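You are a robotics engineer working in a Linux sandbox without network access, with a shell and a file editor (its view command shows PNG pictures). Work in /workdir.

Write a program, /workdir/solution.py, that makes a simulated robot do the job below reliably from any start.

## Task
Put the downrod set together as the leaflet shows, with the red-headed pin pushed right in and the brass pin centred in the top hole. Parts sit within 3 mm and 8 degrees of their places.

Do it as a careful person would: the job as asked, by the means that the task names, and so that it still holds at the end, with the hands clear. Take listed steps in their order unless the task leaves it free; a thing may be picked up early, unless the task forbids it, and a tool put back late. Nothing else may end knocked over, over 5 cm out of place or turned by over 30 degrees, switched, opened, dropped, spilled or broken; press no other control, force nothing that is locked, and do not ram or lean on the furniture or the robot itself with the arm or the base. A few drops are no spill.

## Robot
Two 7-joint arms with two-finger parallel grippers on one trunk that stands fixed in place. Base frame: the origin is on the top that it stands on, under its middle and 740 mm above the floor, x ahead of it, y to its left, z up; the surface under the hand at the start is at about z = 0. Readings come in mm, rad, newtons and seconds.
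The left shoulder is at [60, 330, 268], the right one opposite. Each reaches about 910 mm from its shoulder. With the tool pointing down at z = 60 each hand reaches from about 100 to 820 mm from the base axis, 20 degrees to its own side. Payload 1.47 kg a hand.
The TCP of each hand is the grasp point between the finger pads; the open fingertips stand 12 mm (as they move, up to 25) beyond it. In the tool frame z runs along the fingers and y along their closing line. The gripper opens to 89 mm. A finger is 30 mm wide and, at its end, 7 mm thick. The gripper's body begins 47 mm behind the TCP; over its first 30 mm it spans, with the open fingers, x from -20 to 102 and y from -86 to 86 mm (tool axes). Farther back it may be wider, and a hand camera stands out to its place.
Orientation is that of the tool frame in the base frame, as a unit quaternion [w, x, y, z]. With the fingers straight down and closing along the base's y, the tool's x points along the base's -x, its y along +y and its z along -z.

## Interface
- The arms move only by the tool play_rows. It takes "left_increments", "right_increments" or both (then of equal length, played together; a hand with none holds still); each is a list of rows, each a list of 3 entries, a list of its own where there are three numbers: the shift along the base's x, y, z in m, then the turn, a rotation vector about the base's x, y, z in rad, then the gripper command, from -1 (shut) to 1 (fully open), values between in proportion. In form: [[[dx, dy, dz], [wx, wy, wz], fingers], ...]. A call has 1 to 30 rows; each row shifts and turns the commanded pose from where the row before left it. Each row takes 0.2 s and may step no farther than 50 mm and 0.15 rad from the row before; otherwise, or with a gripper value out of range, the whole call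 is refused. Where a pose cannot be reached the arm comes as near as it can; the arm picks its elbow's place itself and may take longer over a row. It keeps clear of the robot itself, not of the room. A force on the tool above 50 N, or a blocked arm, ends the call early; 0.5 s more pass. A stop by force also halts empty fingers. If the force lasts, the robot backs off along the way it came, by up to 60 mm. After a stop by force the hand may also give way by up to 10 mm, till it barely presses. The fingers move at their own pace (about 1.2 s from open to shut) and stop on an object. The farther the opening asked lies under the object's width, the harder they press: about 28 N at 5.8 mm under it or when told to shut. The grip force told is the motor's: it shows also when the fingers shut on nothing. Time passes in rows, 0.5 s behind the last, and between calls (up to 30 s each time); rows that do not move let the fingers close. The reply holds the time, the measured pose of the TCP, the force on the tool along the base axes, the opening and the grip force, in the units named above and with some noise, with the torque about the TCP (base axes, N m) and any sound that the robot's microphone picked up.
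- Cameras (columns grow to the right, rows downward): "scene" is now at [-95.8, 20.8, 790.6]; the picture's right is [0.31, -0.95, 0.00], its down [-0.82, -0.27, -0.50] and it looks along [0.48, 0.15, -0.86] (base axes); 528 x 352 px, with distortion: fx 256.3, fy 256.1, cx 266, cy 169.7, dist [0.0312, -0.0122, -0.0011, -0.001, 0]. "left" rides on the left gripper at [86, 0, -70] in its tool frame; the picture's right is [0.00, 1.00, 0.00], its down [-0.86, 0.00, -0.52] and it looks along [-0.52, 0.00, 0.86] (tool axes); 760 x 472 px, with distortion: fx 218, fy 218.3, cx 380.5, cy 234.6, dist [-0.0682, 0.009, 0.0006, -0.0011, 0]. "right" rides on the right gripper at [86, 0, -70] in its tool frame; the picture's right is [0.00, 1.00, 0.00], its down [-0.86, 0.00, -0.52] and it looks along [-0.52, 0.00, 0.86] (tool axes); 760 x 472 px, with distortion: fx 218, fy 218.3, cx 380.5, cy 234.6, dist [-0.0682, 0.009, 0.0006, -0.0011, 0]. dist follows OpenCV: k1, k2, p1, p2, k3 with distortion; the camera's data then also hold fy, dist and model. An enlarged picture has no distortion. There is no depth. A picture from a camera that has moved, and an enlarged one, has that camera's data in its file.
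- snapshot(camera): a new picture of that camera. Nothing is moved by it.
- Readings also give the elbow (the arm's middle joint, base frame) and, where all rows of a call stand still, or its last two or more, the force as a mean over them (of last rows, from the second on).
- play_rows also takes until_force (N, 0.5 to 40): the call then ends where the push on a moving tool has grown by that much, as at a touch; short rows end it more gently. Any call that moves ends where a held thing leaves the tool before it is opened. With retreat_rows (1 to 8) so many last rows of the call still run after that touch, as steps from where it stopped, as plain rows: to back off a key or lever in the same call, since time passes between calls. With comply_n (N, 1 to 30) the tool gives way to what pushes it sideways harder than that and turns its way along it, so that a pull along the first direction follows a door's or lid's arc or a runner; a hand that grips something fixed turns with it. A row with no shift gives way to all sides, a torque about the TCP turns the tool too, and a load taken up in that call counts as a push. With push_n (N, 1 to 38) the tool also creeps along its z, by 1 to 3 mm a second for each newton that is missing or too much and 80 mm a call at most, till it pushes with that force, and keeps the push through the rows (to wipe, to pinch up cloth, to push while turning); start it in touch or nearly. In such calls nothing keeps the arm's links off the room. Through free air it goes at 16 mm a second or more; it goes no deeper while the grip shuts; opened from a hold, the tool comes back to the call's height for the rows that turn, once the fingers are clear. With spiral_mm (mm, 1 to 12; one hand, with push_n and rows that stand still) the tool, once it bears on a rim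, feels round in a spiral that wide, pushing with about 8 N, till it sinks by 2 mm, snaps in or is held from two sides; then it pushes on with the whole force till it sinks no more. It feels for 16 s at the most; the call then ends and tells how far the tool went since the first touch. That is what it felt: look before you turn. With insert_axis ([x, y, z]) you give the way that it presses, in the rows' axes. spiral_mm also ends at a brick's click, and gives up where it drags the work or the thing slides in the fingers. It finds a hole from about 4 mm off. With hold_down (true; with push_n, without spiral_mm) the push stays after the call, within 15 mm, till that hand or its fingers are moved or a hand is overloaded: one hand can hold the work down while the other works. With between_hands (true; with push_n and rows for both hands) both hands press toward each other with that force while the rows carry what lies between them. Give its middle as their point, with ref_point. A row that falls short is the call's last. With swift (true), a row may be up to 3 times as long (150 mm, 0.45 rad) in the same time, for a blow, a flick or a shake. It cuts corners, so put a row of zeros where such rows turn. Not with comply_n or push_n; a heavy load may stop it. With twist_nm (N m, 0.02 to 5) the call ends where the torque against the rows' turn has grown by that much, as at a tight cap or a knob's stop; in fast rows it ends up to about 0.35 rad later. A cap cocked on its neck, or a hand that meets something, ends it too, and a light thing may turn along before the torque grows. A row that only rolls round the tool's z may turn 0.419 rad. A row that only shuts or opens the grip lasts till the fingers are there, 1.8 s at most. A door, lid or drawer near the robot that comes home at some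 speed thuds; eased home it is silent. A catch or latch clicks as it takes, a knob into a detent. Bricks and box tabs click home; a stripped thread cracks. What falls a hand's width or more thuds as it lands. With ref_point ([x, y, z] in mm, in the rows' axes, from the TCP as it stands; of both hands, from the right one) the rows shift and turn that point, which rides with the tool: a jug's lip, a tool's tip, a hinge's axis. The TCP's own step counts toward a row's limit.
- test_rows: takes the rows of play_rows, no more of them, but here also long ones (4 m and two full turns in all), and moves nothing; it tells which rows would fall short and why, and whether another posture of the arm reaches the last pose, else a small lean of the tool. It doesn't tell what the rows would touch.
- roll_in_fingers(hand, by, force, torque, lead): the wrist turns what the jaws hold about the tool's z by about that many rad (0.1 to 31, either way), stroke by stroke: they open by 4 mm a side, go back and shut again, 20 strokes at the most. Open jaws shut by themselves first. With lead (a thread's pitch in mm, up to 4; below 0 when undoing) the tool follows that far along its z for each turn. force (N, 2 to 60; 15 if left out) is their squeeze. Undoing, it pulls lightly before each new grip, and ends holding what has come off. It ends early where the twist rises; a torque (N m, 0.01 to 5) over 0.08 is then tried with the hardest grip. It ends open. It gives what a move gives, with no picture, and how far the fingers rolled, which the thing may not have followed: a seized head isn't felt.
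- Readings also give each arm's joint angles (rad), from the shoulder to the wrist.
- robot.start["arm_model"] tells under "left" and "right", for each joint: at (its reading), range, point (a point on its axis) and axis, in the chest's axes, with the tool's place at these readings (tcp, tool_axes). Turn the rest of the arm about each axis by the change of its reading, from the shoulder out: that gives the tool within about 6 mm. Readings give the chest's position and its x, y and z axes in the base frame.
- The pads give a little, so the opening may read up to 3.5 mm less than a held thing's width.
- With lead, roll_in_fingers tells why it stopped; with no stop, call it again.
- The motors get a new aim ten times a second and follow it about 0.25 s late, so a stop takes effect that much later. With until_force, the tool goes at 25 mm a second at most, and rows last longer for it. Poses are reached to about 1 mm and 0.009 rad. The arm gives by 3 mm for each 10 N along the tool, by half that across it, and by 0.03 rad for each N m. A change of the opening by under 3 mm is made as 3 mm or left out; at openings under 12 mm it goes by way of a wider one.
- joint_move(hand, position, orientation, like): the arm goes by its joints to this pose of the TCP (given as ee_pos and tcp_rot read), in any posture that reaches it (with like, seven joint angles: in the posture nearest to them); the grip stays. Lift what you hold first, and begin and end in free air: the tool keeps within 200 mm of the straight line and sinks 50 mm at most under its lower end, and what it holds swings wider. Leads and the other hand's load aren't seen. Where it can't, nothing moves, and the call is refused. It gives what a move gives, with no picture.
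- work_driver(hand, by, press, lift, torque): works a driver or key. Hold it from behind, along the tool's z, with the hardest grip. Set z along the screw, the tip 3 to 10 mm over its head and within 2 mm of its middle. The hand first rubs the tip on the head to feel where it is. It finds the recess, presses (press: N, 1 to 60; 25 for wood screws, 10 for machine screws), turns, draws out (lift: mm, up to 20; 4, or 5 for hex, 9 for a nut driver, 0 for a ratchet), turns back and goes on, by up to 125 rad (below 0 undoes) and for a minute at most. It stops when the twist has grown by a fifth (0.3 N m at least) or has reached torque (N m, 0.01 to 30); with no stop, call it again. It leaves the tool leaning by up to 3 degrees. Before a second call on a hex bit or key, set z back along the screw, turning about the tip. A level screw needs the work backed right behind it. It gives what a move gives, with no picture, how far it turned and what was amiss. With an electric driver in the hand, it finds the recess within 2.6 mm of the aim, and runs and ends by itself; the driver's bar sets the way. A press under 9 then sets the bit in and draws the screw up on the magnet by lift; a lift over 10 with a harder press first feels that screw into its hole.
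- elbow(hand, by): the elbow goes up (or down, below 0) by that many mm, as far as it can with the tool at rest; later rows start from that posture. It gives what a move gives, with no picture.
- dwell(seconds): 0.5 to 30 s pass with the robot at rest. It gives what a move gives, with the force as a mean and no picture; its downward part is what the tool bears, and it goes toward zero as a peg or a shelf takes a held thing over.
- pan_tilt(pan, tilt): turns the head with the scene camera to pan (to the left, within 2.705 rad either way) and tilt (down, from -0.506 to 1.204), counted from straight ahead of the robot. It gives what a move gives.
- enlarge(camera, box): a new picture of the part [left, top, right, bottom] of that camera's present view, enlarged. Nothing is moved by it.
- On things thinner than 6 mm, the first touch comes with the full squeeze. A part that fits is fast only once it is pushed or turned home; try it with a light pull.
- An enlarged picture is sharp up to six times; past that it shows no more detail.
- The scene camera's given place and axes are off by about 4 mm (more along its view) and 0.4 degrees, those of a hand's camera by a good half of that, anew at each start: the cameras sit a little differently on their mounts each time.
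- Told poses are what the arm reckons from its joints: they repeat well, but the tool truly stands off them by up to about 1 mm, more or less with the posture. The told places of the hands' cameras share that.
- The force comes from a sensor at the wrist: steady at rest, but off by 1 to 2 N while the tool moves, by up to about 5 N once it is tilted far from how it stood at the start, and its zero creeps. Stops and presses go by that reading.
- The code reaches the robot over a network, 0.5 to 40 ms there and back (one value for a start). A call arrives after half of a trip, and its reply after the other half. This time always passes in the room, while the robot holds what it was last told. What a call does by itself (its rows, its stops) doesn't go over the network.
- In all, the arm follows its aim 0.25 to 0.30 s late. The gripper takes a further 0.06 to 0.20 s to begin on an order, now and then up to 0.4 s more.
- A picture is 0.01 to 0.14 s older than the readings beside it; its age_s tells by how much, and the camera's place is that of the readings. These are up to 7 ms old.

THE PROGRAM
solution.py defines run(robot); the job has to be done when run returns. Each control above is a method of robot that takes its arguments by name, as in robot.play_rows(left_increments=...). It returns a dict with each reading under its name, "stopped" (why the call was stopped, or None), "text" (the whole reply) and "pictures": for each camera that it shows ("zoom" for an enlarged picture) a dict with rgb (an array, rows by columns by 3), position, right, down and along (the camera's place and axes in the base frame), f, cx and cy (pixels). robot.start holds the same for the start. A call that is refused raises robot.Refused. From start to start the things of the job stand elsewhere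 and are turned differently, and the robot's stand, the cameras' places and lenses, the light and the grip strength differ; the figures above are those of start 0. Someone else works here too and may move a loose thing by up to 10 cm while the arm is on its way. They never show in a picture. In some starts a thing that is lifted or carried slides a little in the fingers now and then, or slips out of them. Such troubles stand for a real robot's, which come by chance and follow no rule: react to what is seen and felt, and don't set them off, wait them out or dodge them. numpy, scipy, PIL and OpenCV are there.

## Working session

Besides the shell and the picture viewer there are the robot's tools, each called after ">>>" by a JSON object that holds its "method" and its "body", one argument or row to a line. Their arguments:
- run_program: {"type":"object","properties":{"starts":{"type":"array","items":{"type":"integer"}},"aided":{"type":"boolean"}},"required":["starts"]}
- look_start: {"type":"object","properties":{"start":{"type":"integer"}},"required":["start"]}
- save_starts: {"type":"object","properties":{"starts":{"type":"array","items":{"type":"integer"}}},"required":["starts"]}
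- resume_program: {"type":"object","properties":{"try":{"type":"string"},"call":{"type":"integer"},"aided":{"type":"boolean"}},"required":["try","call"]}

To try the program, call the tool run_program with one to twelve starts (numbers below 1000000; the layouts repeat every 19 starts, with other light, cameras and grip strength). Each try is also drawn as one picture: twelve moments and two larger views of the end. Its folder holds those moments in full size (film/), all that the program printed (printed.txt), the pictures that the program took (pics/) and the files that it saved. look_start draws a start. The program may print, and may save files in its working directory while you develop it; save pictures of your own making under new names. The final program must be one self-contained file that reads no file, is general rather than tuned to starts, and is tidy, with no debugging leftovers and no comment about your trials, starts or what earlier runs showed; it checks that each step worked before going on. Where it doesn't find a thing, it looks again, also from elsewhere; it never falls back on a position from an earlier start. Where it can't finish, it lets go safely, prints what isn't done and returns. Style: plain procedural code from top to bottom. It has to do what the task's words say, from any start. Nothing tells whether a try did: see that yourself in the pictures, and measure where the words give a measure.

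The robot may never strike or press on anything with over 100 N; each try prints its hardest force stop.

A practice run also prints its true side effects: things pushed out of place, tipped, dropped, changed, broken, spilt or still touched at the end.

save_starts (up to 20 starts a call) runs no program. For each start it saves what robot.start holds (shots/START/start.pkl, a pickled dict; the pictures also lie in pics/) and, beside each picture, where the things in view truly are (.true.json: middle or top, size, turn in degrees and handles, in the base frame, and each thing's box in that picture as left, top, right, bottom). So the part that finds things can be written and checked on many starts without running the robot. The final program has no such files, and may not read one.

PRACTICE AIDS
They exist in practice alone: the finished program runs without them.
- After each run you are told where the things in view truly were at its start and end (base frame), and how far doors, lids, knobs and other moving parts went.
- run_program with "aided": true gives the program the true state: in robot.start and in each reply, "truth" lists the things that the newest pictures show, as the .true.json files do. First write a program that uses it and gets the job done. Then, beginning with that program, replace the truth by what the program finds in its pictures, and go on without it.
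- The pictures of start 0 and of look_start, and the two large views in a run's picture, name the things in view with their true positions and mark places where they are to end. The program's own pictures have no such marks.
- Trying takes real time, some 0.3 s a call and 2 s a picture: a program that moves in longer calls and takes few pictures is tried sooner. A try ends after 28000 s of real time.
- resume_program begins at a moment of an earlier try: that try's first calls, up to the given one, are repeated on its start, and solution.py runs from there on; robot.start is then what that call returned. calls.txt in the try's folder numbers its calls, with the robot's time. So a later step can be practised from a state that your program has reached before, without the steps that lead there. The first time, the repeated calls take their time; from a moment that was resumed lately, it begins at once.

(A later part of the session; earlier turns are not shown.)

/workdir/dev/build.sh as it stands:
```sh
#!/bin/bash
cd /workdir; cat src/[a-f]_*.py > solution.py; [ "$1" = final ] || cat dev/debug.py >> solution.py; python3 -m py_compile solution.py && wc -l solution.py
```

```bash
cd /workdir && cat src/e_handling.py
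```

```text
def scan(robot, hand):
    """Notes where the loose things in a wide picture are."""
    view = hand_view(hand, robot.enlarge(camera=hand, box=[180, 25, 580, 273])["pictures"]["zoom"])
    mask = open_table(view)
    tints = colours(view, mask)
    loose = [name for name in TITLES if name not in view["screens"]]
    seen = {}

    def shift(name, pose):
        return apart(middle_of(name, pose), middle_of(name, parts[name]))

    def plausible(name, pose):
        """A part is not where another is, and has only left its place if that can be seen to be empty."""
        for rival, place in seen.items():
            both = SHAPES[rival]["radius"] + SHAPES[name]["radius"]
            if rival not in PINS and apart(middle_of(name, pose), middle_of(rival, place)) < both - 16:
                return False
        return name not in parts or shift(name, pose) < 14 or (
            shift(name, pose) < 130 and in_picture(view, project(view, middle_of(name, parts[name])), 40))

    def accept(candidates):
        for score, name, pose in sorted(candidates, key=lambda found: -found[0] / USUAL_SCORE[found[1]]):
            if score > 0.78 * USUAL_SCORE[name] and name not in seen and plausible(name, pose):
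                seen[name] = pose

    candidates = find_standing(view, mask, tints, [name for name in loose if name in SIGNS])
    if "holder" not in world:
        candidates += find_rod(view, tints)
    mask[cv2.dilate(tints["blue"], np.ones((11, 11), np.uint8)) > 0] = 0
    for name in set(parts) - set(lost):
        blot(mask, view, skin_of(name, parts[name]), 4)
    for name in loose:
        if name in lost and name in SIGNS:
            candidates += find_fallen(view, mask, tints[SIGNS[name]["colour"]], name)
    accept(candidates)
    for name, pose in seen.items():
        blot(tints["red"], view, skin_of(name, pose), 2)
        blot(tints["gold"], view, skin_of(name, pose), 2)
    accept([found for name, tint in zip(PINS, ("red", "gold")) if name in loose
            for found in find_pin(view, tints[tint], name)])
    for name, pose in seen.items():
        if name not in measured or shift(name, pose) > 14:
            parts[name] = pose
            measured.discard(name)
    if "rod" in seen and upright(seen["rod"]) and apart(seen["rod"][0], world.get("holder", seen["rod"][0])) < 25:
        world["holder"] = seen["rod"][0]
    rest = find_rest(view, tints["blue"])
    if rest and (cameras[hand]["known"] or "rest" not in world):
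        world["rest"] = rest


def reluctance(hand, hands=SIDE):
    """A cost for changing to a hand, high if it is not among these or if its camera could not be checked."""
    unchecked = cameras[other(hand)]["known"] and not cameras[hand]["known"]
    return 4 * (hand in parked) + 60 * (unchecked or hand not in hands)


def hands_for(point):
    """The hands that may work at the point, the likelier first; one that holds something has to go on."""
    return list(held) or sorted(SIDE, key=lambda hand: apart(point, SHOULDER[hand]) + 50 * reluctance(hand))


def search(robot, names):
    """Looks over the table from one place after another until the named things are found."""
    names = set(names) - {load for load, _ in held.values()}
    places = [(*lost[name][:2], 260, twist) for name in names if name in lost for twist in (0, 1.5, -1.5)]
    places += [(350, y, 380, 0) for y in (0, 280, -280)]
    places += [(x, y, 260, twist) for twist in (0, 1.5) for x in (250, 430) for y in (-120, 120, -400, 400)]
    for x, y, z, twist in places:
        if all(name in parts or name in world for name in names):
            return
        place = np.array([x, y, z], float)
        for hand, back, more in itertools.product(hands_for(place), (0, 70), (0, 1.0, -1.0)):
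            outward = unit(flat(place - SHOULDER[hand]))
            push = max(230 - apart(place, SHOULDER[hand]), -back)
            if go(robot, hand, (place + push * outward, tool_axes(twist + more))):
                scan(robot, hand)
                break
    missing = [name for name in TITLES if name in names and name not in parts]
    for name in missing:
        lost.setdefault(name, np.array([350.0, 0.0, 0.0]))
    if missing:
        raise Setback("cannot find the " + ", the ".join(TITLES[name] for name in missing))


def sighting(robot, hand, name, margin):
    pose, shape = parts[name], SHAPES[name]
    if name == "rod" and upright(pose):
        return look(robot, hand, pose[0] + ROD_HOLE * pose[1][:, 2], 22 + margin)
    return look(robot, hand, middle_of(name, pose), max(shape["radius"], shape["height"] / 2) + margin)


def near_rest(point):
    return "rest" in world and apart(point, world["rest"][0]) < 75


def belly(name, pose):
    """The point on the underside of a lying pin where its weight bears."""
    along, radius = PIN_BELLIES[name]
    return pose[0] + along * pose[1][:, 2] - radius * UP


def floor_under(name, pose):
    """The height of what a pin lies on: the table or the plate of the pin rest."""
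    point, (_, _, length, width, plate) = belly(name, pose), REST_BLOCKS[0]
    if not near_rest(point):
        return 0.0
    x, y, _ = np.abs((point - world["rest"][0]) @ world["rest"][1])
    return plate if (x < length and y < width) or point[2] > 0.6 * plate else 0.0


def settled(name, pose):
    """The pose without the small errors that leave a part sunk in, or a pin hovering or slightly aslant."""
    if name not in PINS:
        return shifted(pose, UP * max(-skin_of(name, pose)[:, 2].min(), 0))
    for slope in (0, RED_SLOPE) if name == "red" else (0,):
        direction = unit(unit(flat(pose[1][:, 2])) + slope * UP)
        if direction @ pose[1][:, 2] > np.cos(0.045):
            pose = middle_of(name, pose) - direction * SHAPES[name]["height"] / 2, axes_along(direction)
    hover = belly(name, pose)[2] - floor_under(name, pose)
    return shifted(pose, -hover * UP) if hover < 1.5 else pose


def measure(name, views):
    """Refines a loose part's pose from close views. If it is not there, forgets it and returns False."""
    pose, height = parts[name], SHAPES[name]["height"]
    if name in PINS:
        pose, score = fit(name, views[:1], pose, [6, 6, 0, 0, 0, 0.15], 12, pivot=height / 2)
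        if len(views) > 1:
            pose, score = fit(name, views, pose, [4, 4, 4, 0.1, 0.1, 0], 8, frame=pose[1], pivot=height / 2)
        elif near_rest(middle_of(name, pose)):
            rest, likeness = fit("rest", views, world["rest"], [2, 2, 0, 0, 0, 0.02], 5)
            world["rest"] = rest if likeness > 0.35 else world["rest"]
    elif not upright(pose) or (name in lost and name != "rod"):
        pose, score = any_attitude(name, views, middle_of(name, pose), bearing(pose[1][:, 2]), 12, [pose])
    if name not in PINS and upright(pose):
        rise = 2.0 * (name == "rod")
        standing = pose[0] if rise else flat(pose[0]), turn(UP * bearing(pose[1][:, 0]))
        pose, score = fit(name, views[-1:], standing, [8, 8, rise, 0, 0, 0], 12)
        if SHAPES[name]["holes"]:
            pose, score = fit(name, views[-1:], spun(name, views, pose), [2, 2, rise / 4, 0, 0, 0.05], 1)
    if min(score, match(name, views[-1], pose, 0)["score"]) < 0.5 * USUAL_SCORE[name]:
        forget(name)
        return False
    parts[name] = settled(name, pose)
    measured.add(name)
    return True


# ---------------------------------------------------------------- picking up and putting down

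def standing_grasps(name, origin, axes):
    width, tips = GRIPS[name]
    yaws = np.radians(np.arange(0, 360, 15))
    if name == "rod":
        yaws = bearing(axes[:, 0]) + np.radians([0, 15, -15, 30, -30, 180, 165, 195, 150, 210])
    for yaw, pitch in itertools.product(yaws, (0, 0.2, 0.35, 0.5, -0.3)):
        tool = tool_axes(yaw, pitch)
        edge = 0 if name in ("cup", "rod") else 8 * np.sign(pitch)
        contact = origin + UP * (tips + (16 - abs(edge)) * abs(np.sin(pitch)))
        for side in (CUP_WALL, -CUP_WALL) if name == "cup" else (0,):
            yield dict(pose=(contact - tool @ [edge, side, fingertip(width)], tool), width=width, gap=width + 19,
                       cost=(60 if name in ("cup", "rod") else 25) * abs(pitch), direct=True)


def pin_grasps(name, origin, axes):
    """A direct grasp holds the rear end only, with the rest of the pin standing out under the camera.

    A hold tells where along the pin the pads press, how far that is from their middle, and the hand's lean."""
    if name == "red":
        leans = [(0, 0), (0, 0.2), (0, -0.2), (0.3, 0), (-0.3, 0), (0.3, 0.15), (0.3, -0.15), (0, 0.45), (0, -0.45)]
        holds = [(44, edge, *lean) for edge in (10, -10) for lean in leans] + [(44, 0, 0, 0)]
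        places = (7, 15, 23, 31, 42)
    else:
        holds = [(37.5, edge, 0, 0) for edge in (11.5, -11.5, 13, -13)]
        places = (7, 14, 21)
    holds += [(along, edge, 0, 0) for along in places for edge in (13, 0, -13)]
    holds += [(along, 13.5 * np.sign(pitch), pitch, 0) for along in places for pitch in (0.35, 0.7, -0.35, -0.7)]
    head = origin + np.vstack([circle(6.5, z, 8) for z in (36, 43, 50)]) @ axes.T
    for (along, edge, pitch, roll), toward, spare in itertools.product(holds, (-1, 1), (12, 7)):
        width = 13 if name == "red" and along > RED_SHAFT else 6
        slope = -np.arcsin(toward * axes[2, 2]) + (RED_SLOPE * toward if name == "red" else 0)
        tool = tool_axes(bearing(toward * axes[:, 2]), slope + pitch, roll)
        contact = origin + along * axes[:, 2]
        floor = REST_BLOCKS[0][4] if contact[2] > width / 2 + 1.8 and near_rest(contact) else 0
        outer = (width + spare) / 2 + 7
        corners = block((-15 - edge, 15 - edge), (-outer, outer), (0, 0), gap=99)
        depth = min(5, contact[2] - floor - 0.7 + (corners @ tool[2]).min())
        tips = contact - tool @ [edge, 0, -depth]
        x, _, z = ((head - tips) @ tool).T
        if depth > 1.1 and not (name == "red" and width < 13 and ((np.abs(x) < 16.5) & (z < 1)).any()):
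            direct = along > 36 and 0 < edge < 12 and toward < 0 and pitch <= 0
            yield dict(pose=(tips - fingertip(width) * tool[:, 2], tool), width=width, gap=width + spare, direct=direct,
                       cost=30 * np.hypot(pitch, roll) + 35 * (not direct) + (12 - spare) + 5 * (abs(edge) > 12))


def fallen_grasps(name, origin, axes):
    """Grasps across the widest section, leaning so that the hand can then turn the part towards upright."""
    if name not in WAISTS:
        raise Setback(f"the {TITLES[name]} lies so that the fingers cannot take it")
    width, along = WAISTS[name]
    axis, contact = axes[:, 2], origin + along * axes[:, 2]
    yaws = np.arange(12) * np.pi / 6 if axis[2] < -0.98 else bearing(axis) + np.array([0, np.pi])
    for yaw, pitch in itertools.product(yaws, (0.75, 0.6, 0.45, 0.3, 0, -0.3, -0.6, -0.9)):
        tool = tool_axes(yaw, pitch)
        slant = np.arctan2(axis @ tool[:, 0], -axis @ tool[:, 2])
        depth = min(9, (contact[2] - 1 - 16 * abs(np.sin(pitch))) / np.cos(pitch))
        yield dict(pose=(contact - tool[:, 2] * (fingertip(width) - depth), tool), width=width,
                   gap=min(width + 22, 88.5), direct=False,
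                   cost=np.inf if depth < 2 else 40 * max(slant - 1, -slant - 0.6, 0) + 15 * abs(pitch))


def grasps(name):
    """The ways to take hold of a part, each with its pose, the pose above it, its room and its cost."""
    kind = pin_grasps if name in PINS else standing_grasps if upright(parts[name]) else fallen_grasps
    either_way = name in ("rod", "ring", "brass") and not upright(parts[name])
    poses = [parts[name], reversed_pose(name, parts[name])] if either_way else [parts[name]]
    options, obstacles = [dict(grasp, part=pose) for pose in poses for grasp in kind(name, *pose)], obstacles_but(name)
    top = skin_of(name, parts[name])[:, 2].max()
    for grasp in options:
        pose = grasp["pose"]
        grasp["above"] = shifted(pose, UP * max(top + 55 - pose[0][2], 45))
        grasp["room"] = -np.inf
        if grasp["cost"] < np.inf and min(strain(hand, pose) for hand in SIDE) < np.inf:
            shut = hand_points(grasp["width"])
            points = np.vstack([hand_points(grasp["gap"]), shut[shut[:, 2] > 0]])
            floor = min(pose[0][2] + (points @ pose[1][2]).min() + 0.5, 4)
            grasp["room"] = clearance([shifted(pose, UP * z) for z in (0, 12, 30, 60)], points,
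                                      obstacles[obstacles[:, 6] > floor])
        grasp["cost"] += 0.8 * max(16 - grasp["room"], 0) + 8 * max(3 - grasp["room"], 0) + 60 * (grasp["room"] < 1)
        grasp["cost"] += 25 * sum(unlike(pose, tried) < 8 for tried in botched)
    return options


def first_reached(robot, options):
    """Goes to the goal of the cheapest option that can be reached, and returns that option or None.

    An option is a dict with a cost, the hand, its goal and the poses that are to follow (then)."""
    failed = []
    for option in sorted(options, key=lambda option: option["cost"]):
        hand, goal = option["hand"], option["goal"]
        if option["cost"] == np.inf or len(failed) > 90:
            break
        if any(hand == tried and np.linalg.norm(goal[0] - pose[0]) < 30
               and np.linalg.norm(turn_between(pose[1], goal[1]) * [3, 3, 1]) < 0.4 for tried, pose in failed):
            continue
        jaws[hand] = option.get("gap", jaws[hand])
        if go(robot, hand, goal, option["then"]):
            return option
        failed.append((hand, goal))
    return None


def approach(robot, name, hands, aside):
    """Takes a hand over the best grasp that it can reach, or high up to one side of it."""
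    options = []
    for grasp, hand, side in itertools.product(grasps(name), SIDE, (60, -60) if aside else (0,)):
        goal = shifted(grasp["above"], 100 * aside * UP + side * flat(grasp["pose"][1][:, 1]))
        cost = grasp["cost"] + strain(hand, grasp["pose"]) + reluctance(hand, hands)
        cost += 0.1 * strain(hand, goal) if aside else 0.02 * min(unlike(goal, aim[hand]), 300)
        options.append(dict(grasp, cost=cost, hand=hand, goal=goal, then=[grasp["above"], grasp["pose"]], grasp=grasp))
    option = first_reached(robot, options)
    if option is None:
        forget(name)
        raise Setback(f"no hand can reach the {TITLES[name]}")
    return option["hand"], option["grasp"]


def close_in(robot, name, hands):
    """Looks at a part from aside and from over its best grasp, until that grasp stays the best.

    Returns the hand and the grasp, or None if the part is not where it was thought to be."""
    expected = middle_of(name, parts[name])
    hand, _ = approach(robot, name, hands, aside=True)
    scan(robot, hand)
    views = [sighting(robot, hand, name, 18)]
    if apart(middle_of(name, parts[name]), expected) > 25 or not measure(name, views):
        return None
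    for patience in (10, 20, 40, np.inf):
        hand, planned = approach(robot, name, hands, aside=False)
        views.append(sighting(robot, hand, name, 15))
        if not measure(name, views):
            return None
        grasp = min(grasps(name), key=lambda grasp: unlike(grasp["pose"], planned["pose"]))
        if unlike(grasp["pose"], planned["pose"]) < 20 and grasp["cost"] < planned["cost"] + patience:
            return hand, grasp
    return None


def pick(robot, name, hands=SIDE):
    """Takes hold of a loose part, if possible with one of these hands, and lifts it; returns the hand."""
    for hand in SIDE:
        unwind(robot, hand)
    for _ in range(7):
        search(robot, [name])
        hand, grasp = close_in(robot, name, hands) or (None, None)
        if hand and grasp["room"] > 1:
            take(robot, hand, name, grasp)
            return hand
        if hand and not make_room(robot, name, [grasp["pose"]], hand_points(grasp["gap"])):
            rake(robot, name)
    raise Setback(f"could not get to the {TITLES[name]}")


def take(robot, hand, name, grasp):
    move(robot, hand, grasp["above"])
    way_out[hand] = grasp["above"]
    measured.discard(name)
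    botched.append(grasp["pose"])
    if not feel(robot, hand, grasp["pose"], force=6) and aim[hand][0][2] > grasp["pose"][0][2] + 1.5:
        raise Setback(f"the fingers touched something above the {TITLES[name]}")
    if name in PINS and grasp["width"] < 10:
        feel(robot, hand, shifted(grasp["pose"], -2.5 * UP), force=2.5, step=0.5)
    width = grip(robot, hand, 0.0)
    if not -3.5 < width - grasp["width"] < 3 or width < 1.5:
        jaws[hand] = grasp["gap"]
        raise Setback(f"the fingers closed to {width:.0f} mm, not on the {TITLES[name]}")
    origin, axes = relative(pose_of(hand), grasp["part"])
    if name != "cup":
        origin, axes = origin * [1, 0, 1], align(axes[:, 2], unit(axes[:, 2] * [1, 0, 1])) @ axes
    held[hand] = name, (origin, axes)
    holds[hand] = dict(width=width, direct=grasp["direct"])
    del parts[name]
    lost.pop(name, None)
    botched.clear()
    way_out[hand] = shifted(aim[hand], 45 * UP)
    back_off(robot, hand)


def fit_load(robot, hand, view=None):
    """Measures how the held part sits in the fingers now. False if it does not look as it should."""
    name, seat = held[hand]
    shape = SHAPES[name]
    if not cameras[hand]["known"]:
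        return True
    if view is None:
        middle = middle_of(name, compose(pose_of(hand), seat))
        view = look(robot, hand, middle, max(shape["radius"], shape["height"] / 2) + 14)
    spread = dict(red=[1.5, 0.3, 1, 0, 0.04, 0.01], brass=[1.5, 0.3, 1, 0, 0.04, 0.01], cup=[3, 3, 3, 0.05, 0.06, 0],
                  rod=[2, 0.5, 3, 0.005, 0.04, 0.04]).get(name, [3, 0.7, 3, 0.01, 0.06, 0])
    pivot = (np.array([0, 0, 20]) - seat[0]) @ seat[1][:, 2]
    frame, best = view["tool"][1], 0.0
    origin, axes = compose(view["tool"], seat)
    for swivel, slide in itertools.product((0, 0.12, -0.12, 0.3, -0.3), (0,) if name in PINS else (0, 10, 20)):
        turned = turn(swivel * frame[:, 1]) @ axes
        guess = origin + (axes - turned)[:, 2] * pivot + slide * frame[:, 2], turned
        pose, score = fit(name, [view], guess, spread, np.array([4 if name == "cup" else 1.5, 8]), frame, pivot)
        if score > max(best, 0.6 * USUAL_SCORE[name]):
            held[hand], best = (name, relative(view["tool"], pose)), score
        if best > 0.82 * USUAL_SCORE[name]:
            break
    return best > 0


def measure_load(robot, hand, view=None):
    if not fit_load(robot, hand, view):
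        raise Setback(f"the {TITLES[held[hand][0]]} does not sit in the fingers as it should")


def tool_for(seat, axes, origin, direction):
    """The tool's pose, turned as little as may be from axes, that puts its load's origin and z there."""
    axes = align(axes @ seat[1][:, 2], direction) @ axes
    return origin - axes @ seat[0], axes


def let_go(robot, hand, by=12.0):
    name, seat = held.pop(hand)
    parts[name] = compose(pose_of(hand), seat)
    grip(robot, hand, now[hand + "_grip_width"] + by)


def free_spots(name, near):
    """Spots on the table, with their costs, where a part has room around it and both hands can work at it."""
    spots, obstacles = block((140, 470), (-300, 300), (0, 0), gap=10), obstacles_but(name)
    if "coupling" in measured and "red" not in fitted:
        origin, axes = parts["coupling"]
        obstacles = np.vstack([obstacles, (*origin[:2], bearing(axes[:, 0]), 100, 30, 0, SOCKET_TOP)])
    if name == "coupling" and "brass" in parts:
        obstacles = np.vstack([obstacles, (*middle_of("brass", parts["brass"])[:2], 0, 0, 0, 30, SOCKET_TOP)])
    free = np.minimum((box_gaps(spots, obstacles) + np.where(obstacles[:, 6] < 30, 25, 0)).min(1),
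                      leaflet_gap(spots) - 15)
    origin, axes = world["leaflet"]
    on_table = [pose[0] for pose in parts.values()] + list(SHOULDER.values())
    on_table += [origin + side * axes[:, 1] * LEAFLET_WIDTH / 2 for side in (1, -1)]
    hull = cv2.convexHull(np.array(on_table)[:, :2].astype(np.float32))
    outside = np.array([-cv2.pointPolygonTest(hull, (float(x), float(y)), True) for x, y, _ in spots])
    reach = np.array([np.linalg.norm(spots - shoulder, axis=1) for shoulder in SHOULDER.values()])
    cost = (-np.minimum(free, 135) + 2 * np.maximum(outside + 10, 0) + np.maximum(240 - reach.min(0), 0)
            + 0.6 * np.maximum(reach.max(0) - 560, 0) + 0.5 * np.maximum(220 - np.linalg.norm(spots, axis=1), 0)
            + 0.04 * np.linalg.norm(spots - flat(near), axis=1))
    chosen = []
    while len(chosen) < 10:
        chosen.append((spots[cost.argmin()], cost.min()))
        cost[np.linalg.norm(spots - chosen[-1][0], axis=1) < 40] = np.inf
    return chosen


def righting(hand):
    """The pitch of the hand at which its load is as it would rest on the table."""
    name, seat = held[hand]
    slant = np.arctan2(seat[1][0, 2], -seat[1][2, 2])
    return np.sign(slant) * dict(red=np.pi / 2 - RED_SLOPE, brass=np.pi / 2).get(name, 0.0) - slant


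def resting(hand, spot, yaw, limit):
    """The tool's pose that sets its load down at the spot, righted as far as a pitch within the limit does that.

    Also tells how far the load has yet to sink from there, where the hand would meet the table first."""
    name, seat = held[hand]
    axes, points = tool_axes(yaw, np.clip(righting(hand), -limit, limit)), hand_points(gap_of(hand) + 10)
    load = -(skin_of(name, seat) @ axes[2]).min()
    height = max(load + 0.3, (np.where(points[:, 2] > -40, 0.6, 6) - points @ axes[2]).max())
    return (flat(spot - axes @ middle_of(name, seat)) + height * UP, axes), height - load


def put_down(robot, hand, rating=None):
    """Sets the held part on a free spot; one that had fallen over as near to upright as the table allows.

    rating tells a further cost for a spot and a bearing of the part's x; pins are laid along the base's x."""
    fit_load(robot, hand)
    name, seat = held[hand]
    along, needed = bearing((tool_axes(0) @ seat[1])[:, 2 if name in PINS else 0]), abs(righting(hand))
    limits = [np.pi] + [limit for limit in (1.42, 1.3, 1.1, 0.9, 0.7, 0.5) if limit < needed]
    options, points, obstacles = [], hand_points(gap_of(hand) + 10), obstacles_but()
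    for (spot, cramped), angle in itertools.product(free_spots(name, aim[hand][0]), np.arange(12) * np.pi / 12):
        rated = 0.6 * cramped + (rating(spot, angle) if rating else 0)
        for way, limit in itertools.product((angle, angle + np.pi), limits):
            goal, sink = resting(hand, spot, way - along, limit)
            askew, tilt = dict(brass=abs(np.sin(way)), red=abs(way - np.pi)).get(name, 0), max(needed - limit, 0)
            falls_back = tilt > 2.1
            cost = (rated + strain(hand, goal) + 25 * askew + sink
                    + dict(rod=300, ball=25).get(name, 70) * tilt + 150 * falls_back)
            if cost < np.inf and sink < 14 and clearance([goal], points, obstacles) > 6:
                options.append(dict(cost=cost, hand=hand, goal=shifted(goal, 55 * UP), then=[goal],
                                    plan=(spot, way - along, limit), tilt=tilt))
    option = first_reached(robot, options)
    if option is None:
        raise Setback(f"there is no place to put the {TITLES[name]}")
    fit_load(robot, hand)
    goal, sink = resting(hand, *option["plan"])
    way_out[hand] = shifted(goal, 60 * UP)
    move(robot, hand, shifted(goal, 50 * UP))
    if not feel(robot, hand, goal, force=4) and aim[hand][0][2] > goal[0][2] + 5:
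        barred.append((hand, goal))
        raise Setback(f"the {TITLES[name]} met something above the table")
    let_go(robot, hand, 10)
    back_off(robot, hand)
    if option["tilt"] > 0 or sink > 3.5:
        forget(name)


def make_room(robot, name, poses, points):
    """Moves the loose part that is most in the way of a hand in these poses; False if there is none."""
    loose = [rival for rival in parts if rival not in fitted + [name]]
    placed = np.vstack([origin + points @ axes.T for origin, axes in poses])
    rooms = [box_gaps(placed, np.array(boxes_of(rival, parts[rival]))).min() for rival in loose]
    if min(rooms, default=30) > 10 or world.get("clearing"):
        return False
    world["clearing"] = True
    try:
        put_down(robot, pick(robot, loose[np.argmin(rooms)]))
    finally:
        world["clearing"] = False
    return True


def rakes(name):
    """The ways to push a low part 40 mm along the table with the tips of the shut fingers."""
    skin, middle, points = skin_of(name, parts[name]), middle_of(name, parts[name]), hand_points(0)
    floor, obstacles = floor_under(name, parts[name]), obstacles_but(name)
    obstacles = obstacles[obstacles[:, 6] > floor]
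    leans = [(0, 0), (0.4, 0), (0.75, 0), (-0.4, 0), (0, 0.4), (0, -0.4), (0, 0.7), (0, -0.7)]
    for angle in bearing(parts[name][1][:, 2]) + np.arange(8) * np.pi / 4:
        way = heading(angle)
        gaps = [box_gaps(skin + way * far, obstacles).min() for far in (0, 10, 20, 30, 40)]
        if min(gaps) < min(gaps[0], 2) - 1:
            continue
        for quarter, lean in itertools.product(range(4), leans):
            axes = tool_axes(angle + quarter * np.pi / 2, *lean)
            hand = points @ axes.T
            hand -= hand[hand[:, 2] < hand[:, 2].min() + 1].mean(0)
            behind = ((skin - middle) @ way).min() - (hand[hand[:, 2] < np.ptp(skin[:, 2]) + 2] @ way).max() - 3
            start = flat(middle) + behind * way + (floor + 1.2) * UP + hand[0] - axes @ points[0], axes
            poses = [shifted(start, by) for by in (-70 * axes[:, 2], -30 * axes[:, 2], 0, 20 * way, 43 * way)]
            room = clearance(poses, points, obstacles[obstacles[:, 6] > floor + 1])
            if room > 2:
                yield dict(goal=poses[0], then=poses[2:], gap=0.0,
                           cost=10 * np.hypot(*lean) - 2 * min(room, 10) - (gaps[-1] - gaps[0]))


def rake(robot, name):
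    """Pushes a pin that the fingers cannot get round out into the open."""
    option = first_reached(robot, [dict(way, hand=hand, cost=way["cost"] + strain(hand, way["goal"]) + reluctance(hand))
                                   for way in (rakes(name) if name in PINS else []) for hand in SIDE])
    if option is None:
        raise Setback(f"there is no room to take the {TITLES[name]}")
    hand, (start, _, end) = option["hand"], option["then"]
    way_out[hand] = aim[hand]
    forget(name)
    if feel(robot, hand, start, force=4) or aim[hand][0][2] < start[0][2] + 1.5:
        feel(robot, hand, shifted(aim[hand], end[0] - start[0]), force=6, step=3)
        way_out[hand] = shifted(aim[hand], option["goal"][0] - start[0] - 0.1 * (end[0] - start[0]))
    back_off(robot, hand)


def fetch(robot, name, hands=SIDE):
    """Gets the part into one of these hands, held so that it can be fitted; returns that hand."""
    for _ in range(7):
        for hand in list(held):
            if held[hand][0] == name and holds[hand]["direct"] and reluctance(hand, hands) < 60:
                return hand
            put_down(robot, hand)
        pick(robot, name, hands)
    raise Setback(f"could not get the right hold of the {TITLES[name]}")
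```

```bash
cd /workdir && cat src/f_steps.py
```

```text
# ---------------------------------------------------------------- the steps of the leaflet

def begin(robot):
    """Draws both arms in, finds the leaflet and then the parts."""
    for store in (now, aim, jaws, cameras, held, holds, way_out, parked, baulked, botched, barred,
                  parts, measured, lost, fitted, world):
        store.clear()
    now.update(robot.start)
    for hand in SIDE:
        aim[hand], jaws[hand] = pose_of(hand), 20.0
        cameras[hand] = dict(lens=plain_view(robot.start["pictures"][hand]), known=False,
                             tilt=np.zeros(3), shift=np.zeros(3), mount=np.zeros(6))
    for hand, side in SIDE.items():
        origin, axes = aim[hand]
        unwind = turn(-UP * side * now[hand + "_joint angles"][6] / 3)
        move(robot, hand, (flat(origin) + 360 * UP, unwind @ axes))
        azimuth = bearing(origin - SHOULDER[hand])
        drawn_in = SHOULDER[hand] + 220 * heading(azimuth) + 360 * UP, tool_axes(azimuth + 1.4 * side)
        play(robot, hand, swing(hand, aim[hand], drawn_in))
    sightings = []
    for pan in (0.0, 0.45, -0.45):
        robot.pan_tilt(pan=pan, tilt=0.9)
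        picture = robot.enlarge(camera="scene", box=[66, 30, 462, 294])["pictures"]["zoom"]
        sightings.append(find_leaflet(plain_view(picture)))
        world["leaflet"], score = max(sightings, key=lambda sighting: sighting[1])
        if score > 0.6:
            break
    if score < 0.45:
        del world["leaflet"]
        raise Setback("cannot find the leaflet")
    for hand in SIDE:
        park(robot, hand)


def tool_at(name, seat, hole, depth, side):
    """The tool's pose that holds a pin's tip this far past the middle of a hole, from one end and at one roll."""
    way = side[0] * hole[1]
    tip = hole[0] + depth * way + UP * PIN_HOLES[name]["aim"]
    return tool_for(seat, tool_axes(bearing(way), 0, side[1]), tip, -way)


def lanes(name, seat, hole):
    """The ways in which a hand can bring a pin to a hole, with their poses, their room and their cost.

    Only loose parts may stand in them."""
    wall, home, points = PIN_HOLES[name]["wall"], PIN_HOLES[name]["home"], hand_points(23 if name == "red" else 16)
    fixed, loose = obstacles_but(*parts), obstacles_but(name, "coupling", "rod", *fitted)
    found = []
    for side in itertools.product((1, -1), PIN_HOLES[name]["rolls"]):
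        poses = [tool_at(name, seat, hole, depth, side) for depth in (-wall - PIN_HOLES[name]["lead"], -wall, home)]
        if clearance(poses, points, fixed) > 4:
            room = clearance(poses, points, loose)
            for hand in SIDE:
                cost = strain(hand, poses[0]) + 10 * abs(side[1]) + 20 - np.clip(room, 0, 20) + 25 * (room < 4)
                found.append(dict(hand=hand, side=side, poses=poses, points=points, room=room, cost=cost))
    return [lane for lane in found if lane["cost"] < np.inf and reluctance(lane["hand"]) < 60]


def awkwardness(spot, angle):
    """A cost for building the set at this spot with its holes at this bearing: how well the pins can get in."""
    total = 0.0
    for name, hole in PIN_HOLES.items():
        ways = lanes(name, hole["hold"], (spot + hole["height"] * UP, heading(angle)))
        best = sorted(min([lane["cost"] for lane in ways if lane["hand"] == hand], default=np.inf) for hand in SIDE)
        total += best[0] + 0.4 * min(best[1], 80)
    return total


def set_coupling(robot):
    """Stands the coupling where both hands have room to work, and checks the cameras on it."""
    placer = fetch(robot, "coupling")
    put_down(robot, placer, awkwardness)
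    if "coupling" not in parts:
        raise Setback("the coupling does not stand upright yet")
    seen = calibrate(robot, placer)
    if not (seen and cameras[other(placer)]["known"]):
        seen |= calibrate(robot, other(placer))
    if not seen:
        raise Setback("neither hand can get round the coupling")
    if awkwardness(flat(parts["coupling"][0]), bearing(parts["coupling"][1][:, 0])) == np.inf:
        raise Setback("the coupling does not stand with its cross hole where the hands can get at it")
    measured.add("coupling")


def fit_rod(robot):
    """Stands the rod in the socket with its lower hole in line with the socket's."""
    if "coupling" not in measured:
        set_coupling(robot)
    hand = fetch(robot, "rod")
    if "coupling" not in measured:
        raise Setback("the coupling has been moved")

    def seats():
        """The tool's poses with the rod's foot on the socket's floor, for either way round."""
        socket, rod = parts["coupling"], compose(aim[hand], held[hand][1])
        angle = bearing(socket[1][:, 0]) - bearing(rod[1][:, 0])
        foot = flat(socket[0]) + SOCKET_FLOOR * UP
        return [tool_for(held[hand][1], turn(UP * (angle + half)) @ aim[hand][1], foot, UP) for half in (0, np.pi)]

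    entry = SOCKET_TOP - SOCKET_FLOOR
    if not any(go(robot, hand, shifted(seat, UP * (entry + 32)), then=[seat])
               for seat in sorted(seats(), key=lambda pose: strain(hand, pose))):
        raise Setback("the rod cannot be brought over the coupling")
    measure_load(robot, hand)
    feel(robot, hand, shifted(min(seats(), key=lambda pose: unlike(pose, aim[hand])), UP * (entry + 12)), force=4)
    view = look(robot, hand, parts["coupling"][0] + 35 * UP, 48)
    refit_coupling(view)
    measure_load(robot, hand, view)
    seat = min(seats(), key=lambda pose: unlike(pose, aim[hand]))
    way_out[hand] = shifted(seat, UP * (entry + 25))
    try:
        lower(robot, hand, seat, entry, 0.5)
        let_go(robot, hand, 20)
    finally:
        if hand not in held:
            parts["rod"] = flat(parts["coupling"][0]) + SOCKET_FLOOR * UP, parts["coupling"][1]
            fitted.extend(["coupling", "rod"])
    back_off(robot, hand)


def check_rod(robot):
    try:
        hand = measure_set(robot, 0.0)
        refit_coupling(look(robot, hand, parts["coupling"][0] + 15 * UP, 44))
        askew = wrap(2 * (bearing(parts["rod"][1][:, 0]) - bearing(parts["coupling"][1][:, 0]))) / 2
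        if abs(askew) > 0.06 or abs(parts["rod"][0][2] - SOCKET_FLOOR) > 1.8:
            raise Setback(f"the rod's holes are {np.degrees(askew):.0f} degrees off, or it is not down")
    except Setback:
        fitted.clear()
        raise


def lower(robot, hand, seat, entry, short):
    """Lowers the load straight to short mm over the seat; it enters its mate entry mm over it."""
    for aside in [(0, 0), (1.2, 0), (-1.2, 0), (0, 1.2), (0, -1.2)]:
        line = shifted(seat, np.append(aside, 0))
        feel(robot, hand, shifted(line, UP * (entry + 5)), force=4)
        if feel(robot, hand, shifted(line, UP * (entry - 8)), force=4, step=1.5):
            feel(robot, hand, shifted(seat, UP * short), force=5)
            if aim[hand][0][2] < seat[0][2] + short + 3:
                return
        move(robot, hand, shifted(aim[hand], UP * (seat[0][2] + entry + 5 - aim[hand][0][2])), step=10)
    raise Setback(f"the {TITLES[held[hand][0]]} would not go down")


def rod_top():
    return flat(parts["rod"][0]) + (SOCKET_FLOOR + ROD_LENGTH) * UP


def refit_coupling(view):
    """Measures the coupling again; what is fitted in it goes with it."""
    before = parts["coupling"]
    pose, score = fit("coupling", [view], before, [4, 4, 0.3, 0, 0, 0.05], 8)
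    if score < 0.6 * USUAL_SCORE["coupling"]:
        measured.discard("coupling")
        raise Setback("the coupling is not where it was left")
    for name in fitted:
        parts[name] = shifted(parts[name], flat(pose[0] - before[0]))
    parts["coupling"] = pose


def refit_rod(view, twist):
    """Measures the rod's upper end again; the rest of the set goes with it."""
    before = rod_top() - ROD_LENGTH * UP, parts["rod"][1]
    pose, score = fit("rod", [view], before, [4, 4, 0.5, 0.008, 0.008, twist], 10, pivot=ROD_LENGTH)
    if score < 0.55 * USUAL_SCORE["rod"]:
        raise Setback("the rod is not where it was left")
    foot = pose[0] + ROD_LENGTH * (pose[1][:, 2] - UP)
    for name in fitted:
        parts[name] = shifted(parts[name], flat(foot - before[0]))
    parts["rod"] = foot, turn(UP * bearing(pose[1][:, 0]))


def measure_set(robot, facing):
    """Looks down on the set, the camera turned by facing from the line of the holes; returns the hand used."""
    yaw = bearing(parts["rod"][1][:, 0]) + facing
    options = []
    for hand, half, more in itertools.product(SIDE, (0, np.pi), (0, 0.45, -0.45)):
        goal = rod_top() + 48 * UP, tool_axes(yaw + half + more)
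        cost = strain(hand, goal) + 3 * reluctance(hand) + 20 * abs(more) + 0.02 * min(unlike(goal, aim[hand]), 300)
        options.append(dict(cost=cost, hand=hand, goal=goal, then=[], gap=max(jaws[hand], 50.0)))
    option = first_reached(robot, options)
    if option is None:
        raise Setback("no hand can get over the set")
    refit_rod(look(robot, option["hand"], rod_top() - 15 * UP, 34), 0 if facing else 0.08)
    return option["hand"]


def thread(robot, name):
    """Slides a part down the rod as far as the hand can follow, and lets it go."""
    hand = fetch(robot, name)
    distance = max(SHAPES[below]["radius"] for below in fitted) + SHAPES[name]["radius"] + 5

    def seated(axes):
        return tool_for(held[hand][1], axes, flat(rod_top()) + SEATS[name] * UP, UP)

    def gap_over(seat):
        """How far over its seat the part has to be let go, lest the hand meet the rod."""
        points, rod = hand_points(gap_of(hand) + 12), np.array(boxes_of("rod", parts["rod"]))
        return max([0.7] + [z + 2 for z in range(0, 90, 2) if clearance([shifted(seat, UP * z)], points, rod) < 4])

    options = []
    for yaw in np.arange(12) * np.pi / 6:
        axes = turn(UP * (yaw - yaw_of(aim[hand][1]))) @ aim[hand][1]
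        beside = tool_for(held[hand][1], axes, rod_top() + 25 * UP - distance * heading(yaw), UP)
        lowest = shifted(seated(axes), UP * gap_over(seated(axes)))
        room = clearance([lowest], hand_points(gap_of(hand) + 12), obstacles_but(*fitted))
        options.append(dict(cost=strain(hand, lowest) + strain(hand, beside) - room if room > 2 else np.inf,
                            hand=hand, goal=beside, then=[shifted(lowest, 100 * UP), lowest]))
    if first_reached(robot, options) is None:
        raise Setback(f"the {TITLES[name]} cannot be brought over the rod")
    refit_rod(look(robot, hand, rod_top() - 15 * UP, 34), 0)
    measure_load(robot, hand)
    seat, entry = seated(aim[hand][1]), rod_top()[2] - SEATS[name]
    way_out[hand] = shifted(seat, UP * (entry + 25))
    try:
        move(robot, hand, way_out[hand], step=20)
        lower(robot, hand, seat, entry - dict(cover=32).get(name, 0), gap_over(seat))
        let_go(robot, hand)
        way_out[hand] = flat(seat[0]) + UP * (rod_top()[2] + 48), seat[1]
    finally:
        if hand not in held:
            parts[name] = flat(rod_top()) + SEATS[name] * UP, LEVEL
            fitted.append(name)
    back_off(robot, hand)


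def check_seat(robot, name):
    """Looks, from more sides if need be, whether a part is down on its seat."""
    for facing in (0.0, np.pi / 2, np.pi / 4):
        view = sighting(robot, measure_set(robot, facing), name, 12)
        pose, score = fit(name, [view], parts[name], [1, 1, 5, 0.03, 0.03, 0], 8)
        if score > 0.56 * USUAL_SCORE[name] and abs(pose[0][2] - SEATS[name]) < 2.5 and pose[1][2, 2] > np.cos(0.1):
            return
    forget(name)
    raise Setback(f"the {TITLES[name]} is not on its seat")


def hole_of(name):
    """The middle and the direction of a pin's hole."""
    origin, axes = parts["coupling" if name == "red" else "rod"]
    return flat(origin) + PIN_HOLES[name]["height"] * UP, axes[:, 0]


def refit_hole(robot, hand, name, way):
    """Looks at a pin's hole and the held pin together, and measures the hole again; returns the view."""
    pin = compose(pose_of(hand), held[hand][1])
    ends = pin[0] + SHAPES[name]["height"] * pin[1][:, 2], hole_of(name)[0] + (PIN_HOLES[name]["wall"] + 6) * way
    view = look(robot, hand, np.mean(ends, 0), max(apart(*ends) / 2, 46 if name == "red" else 38))
    if name == "red":
        refit_coupling(view)
    else:
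        refit_rod(view, 0)
    return view


def steady_force(robot, hand, goal):
    """Makes a short move and returns the force at rest after it."""
    play(robot, hand, straight(aim[hand], goal) + [goal] * 2)
    return np.array(now[hand + "_mean force"], float)


def feed(robot, hand, name, way):
    """Feeds a pin in by short steps that give way to what pushes it aside; returns how deep its tip gets.

    The set stands loose, so a pin that is stuck shows by pushing it along."""
    home = PIN_HOLES[name]["home"] + (0.5 if name == "red" else 0.0)

    def depth():
        return (compose(pose_of(hand), held[hand][1])[0] - hole_of(name)[0]) @ way

    free = steady_force(robot, hand, aim[hand])
    push, stalls = np.zeros(3), 0
    for _ in range(20):
        before = depth()
        for _ in range(3):
            aside = push - way * (way @ push)
            aside[2] -= np.clip(aside[2], 0, 0.6)
            aside *= np.linalg.norm(aside) > 0.45
            ahead = 0.0 if way @ push < -0.7 and aside.any() else np.clip(home - depth(), 0, 1.6)
            push = steady_force(robot, hand, shifted(aim[hand], ahead * way + np.clip(0.3 * aside, -0.6, 0.6))) - free
        refit_hole(robot, hand, name, way)
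        stalls = stalls + 1 if depth() < before + 1.5 else 0
        if depth() > home - 0.7 or stalls >= (2 if depth() > home - 4 else 3):
            break
    return depth()


def fit_pin(robot, name):
    """Slides a pin into its hole, at least so far that it stays there."""
    wall, home = PIN_HOLES[name]["wall"], PIN_HOLES[name]["home"]
    ways = [lane for lane in lanes(name, PIN_HOLES[name]["hold"], hole_of(name)) if lane["hand"] not in baulked]
    if not ways:
        baulked.clear()
        raise Setback(f"no hand can bring the {TITLES[name]} to its hole")
    best = min(ways, key=lambda lane: lane["cost"])
    if best["room"] < 4:
        for hand in list(held):
            put_down(robot, hand)
        make_room(robot, name, best["poses"], best["points"])
        raise Setback(f"a part stood in the way of the {TITLES[name]}")
    hand = fetch(robot, name, {lane["hand"] for lane in ways if lane["room"] >= 4})
    option = first_reached(robot, [dict(lane, goal=shifted(lane["poses"][0], 50 * UP * (name == "red")),
                                        then=lane["poses"])
                                   for lane in lanes(name, held[hand][1], hole_of(name))
                                   if lane["hand"] == hand and lane["room"] > 2
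                                   and clearance(lane["poses"], lane["points"], obstacles_but()) > 0.2])
    if option is None:
        baulked.add(hand)
        raise Setback(f"the {hand} hand cannot bring the {TITLES[name]} to its hole")
    way, way_out[hand] = option["side"][0] * hole_of(name)[1], aim[hand]
    if not feel(robot, hand, option["poses"][0], force=4):
        raise Setback(f"something stands in the way of the {TITLES[name]}")
    way_out[hand] = aim[hand]

    def tool(depth):
        return tool_at(name, held[hand][1], hole_of(name), depth, option["side"])

    for depth in (-wall - 8, -wall - 3):
        measure_load(robot, hand, refit_hole(robot, hand, name, way))
        move(robot, hand, tool(depth), step=8)
    try:
        if feed(robot, hand, name, way) < (-5 if name == "red" else 12):
            move(robot, hand, shifted(aim[hand], way * (way @ (tool(-wall - 8)[0] - aim[hand][0]))), step=2)
            refit_hole(robot, hand, name, way)
            raise Setback(f"the {TITLES[name]} would not go through its hole")
        let_go(robot, hand, 10)
        way_out[hand] = shifted(aim[hand], -22 * way)
    finally:
        if hand not in held:
            parts[name] = hole_of(name)[0] + home * way, axes_along(-way)
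            fitted.append(name)
    back_off(robot, hand)
    baulked.clear()


def pin_offset(robot, name):
    """The hand that looked, how far a pin in its hole has yet to go, and the direction of its tip."""
    for facing in (np.pi / 2, np.pi / 2 + 0.6):
        hand = measure_set(robot, facing)
        view = look(robot, hand, hole_of(name)[0], 58 if name == "red" else 42)
        if name == "red":
            refit_coupling(view)
            view["screens"]["coupling"] = parts["coupling"]
        (middle, axis), home = hole_of(name), PIN_HOLES[name]["home"]
        way = -axis * np.sign(axis @ parts[name][1][:, 2])
        frame = axes_along(-way)
        pose, score = max((fit(name, [view], (middle + (home - short) * way, frame), [0.3, 0.3, 2, 0.02, 0.04, 0], 1,
                               frame, pivot=home) for short in range(-6, 34, 3)),
                          key=lambda result: result[1])
        if score > 0.65 * USUAL_SCORE[name]:
            parts[name] = pose
            return hand, home - (pose[0] - middle) @ way, way
    forget(name)
    raise Setback(f"the {TITLES[name]} is not in its hole")


def check_pin(robot, name):
    """Measures how deep a pin is in, and pushes it with the edge of the shut fingers until it is right."""
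    for _ in range(4):
        hand, short, way = pin_offset(robot, name)
        if short < 1.0 if name == "red" else abs(short) < 1.2:
            return
        middle, home = hole_of(name)[0], PIN_HOLES[name]["home"]
        way = way * np.sign(short)
        end = middle - way * (SHAPES[name]["height"] - home - (1.0 if name == "red" else 0.0))
        options = []
        for half, roll in itertools.product((0, np.pi), (0.0, 0.6, -0.6)):
            axes = tool_axes(bearing(way) + half, 0, roll)
            pushed = end - 15 * way - axes @ [0, 3.5, fingertip(0) - 6], axes
            if clearance([pushed], hand_points(0), obstacles_but(name)) > 1:
                options.append(dict(cost=strain(hand, pushed) + 10 * abs(roll), hand=hand, gap=0.0,
                                    goal=shifted(pushed, -way * (abs(short) + 9)), then=[pushed]))
        option = first_reached(robot, options)
        if option is None:
            break
        way_out[hand] = aim[hand]
        feel(robot, hand, option["then"][0], force=6, step=1.5)
        back_off(robot, hand)
    raise Setback(f"the {TITLES[name]} is still {abs(short):.1f} mm from its place")


def retreat(robot):
    """Backs off after a setback, opening empty fingers first."""
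    for hand in list(way_out):
        grip(robot, hand, jaws[hand])
        back_off(robot, hand)


def recover(robot, keep):
    """Backs off, looks round and finds what is lost. What is held is put down unless it is to be kept."""
    retreat(robot)
    for hand in set(SIDE) - parked:
        if go(robot, hand, (flat(aim[hand][0]) + UP * max(aim[hand][0][2], 280), aim[hand][1])):
            scan(robot, hand)
    search(robot, set(lost))
    for hand in [] if keep else list(held):
        put_down(robot, hand)


def step(robot, name):
    if name == "coupling":
        search(robot, [*TITLES, "rest"])
        set_coupling(robot)
    elif name == "rod":
        if name not in fitted:
            fit_rod(robot)
        check_rod(robot)
    elif name in PINS:
        if name not in fitted:
            fit_pin(robot, name)
        check_pin(robot, name)
    else:
        if name not in fitted:
            thread(robot, name)
        check_seat(robot, name)


def finish(robot):
    """Lets go safely of whatever is still held and takes both hands away."""
    for attempt in range(3):
        try:
            retreat(robot)
            for hand in list(held) if attempt == 0 else []:
                put_down(robot, hand)
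            for hand in list(held):
                feel(robot, hand, (flat(aim[hand][0]), aim[hand][1]))
                way_out[hand] = shifted(aim[hand], 60 * UP)
                let_go(robot, hand)
                back_off(robot, hand)
            for hand in SIDE:
                park(robot, hand)
            return
        except (Setback, robot.Refused) as setback:
            print(setback)


def run(robot):
    to_do, failures = list(TITLES), 0
    try:
        begin(robot)
    except Setback as setback:
        print(f"Nothing is done: {setback}")
        return
    while to_do and failures < 9:
        try:
            if failures:
                recover(robot, keep=failures % 3 != 2)
            step(robot, to_do[0])
            to_do, failures = to_do[1:], 0
        except (Setback, robot.Refused) as setback:
            print(f"{TITLES[to_do[0]]}: {setback}")
            failures += 4 if str(setback).startswith("cannot find") else 1
    finish(robot)
    print("Not done: " + ", ".join(TITLES[name] for name in to_do) if to_do else "The downrod set is together.")
```

```bash
cd /workdir && dev/build.sh && cp -r src src_bak_031 && awk 'length > 120 {print FILENAME": "FNR}' src/*.py; python3 -m pyflakes solution.py 2>&1 | head
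```

```text
2172 solution.py
python3.13: No module named pyflakes
```

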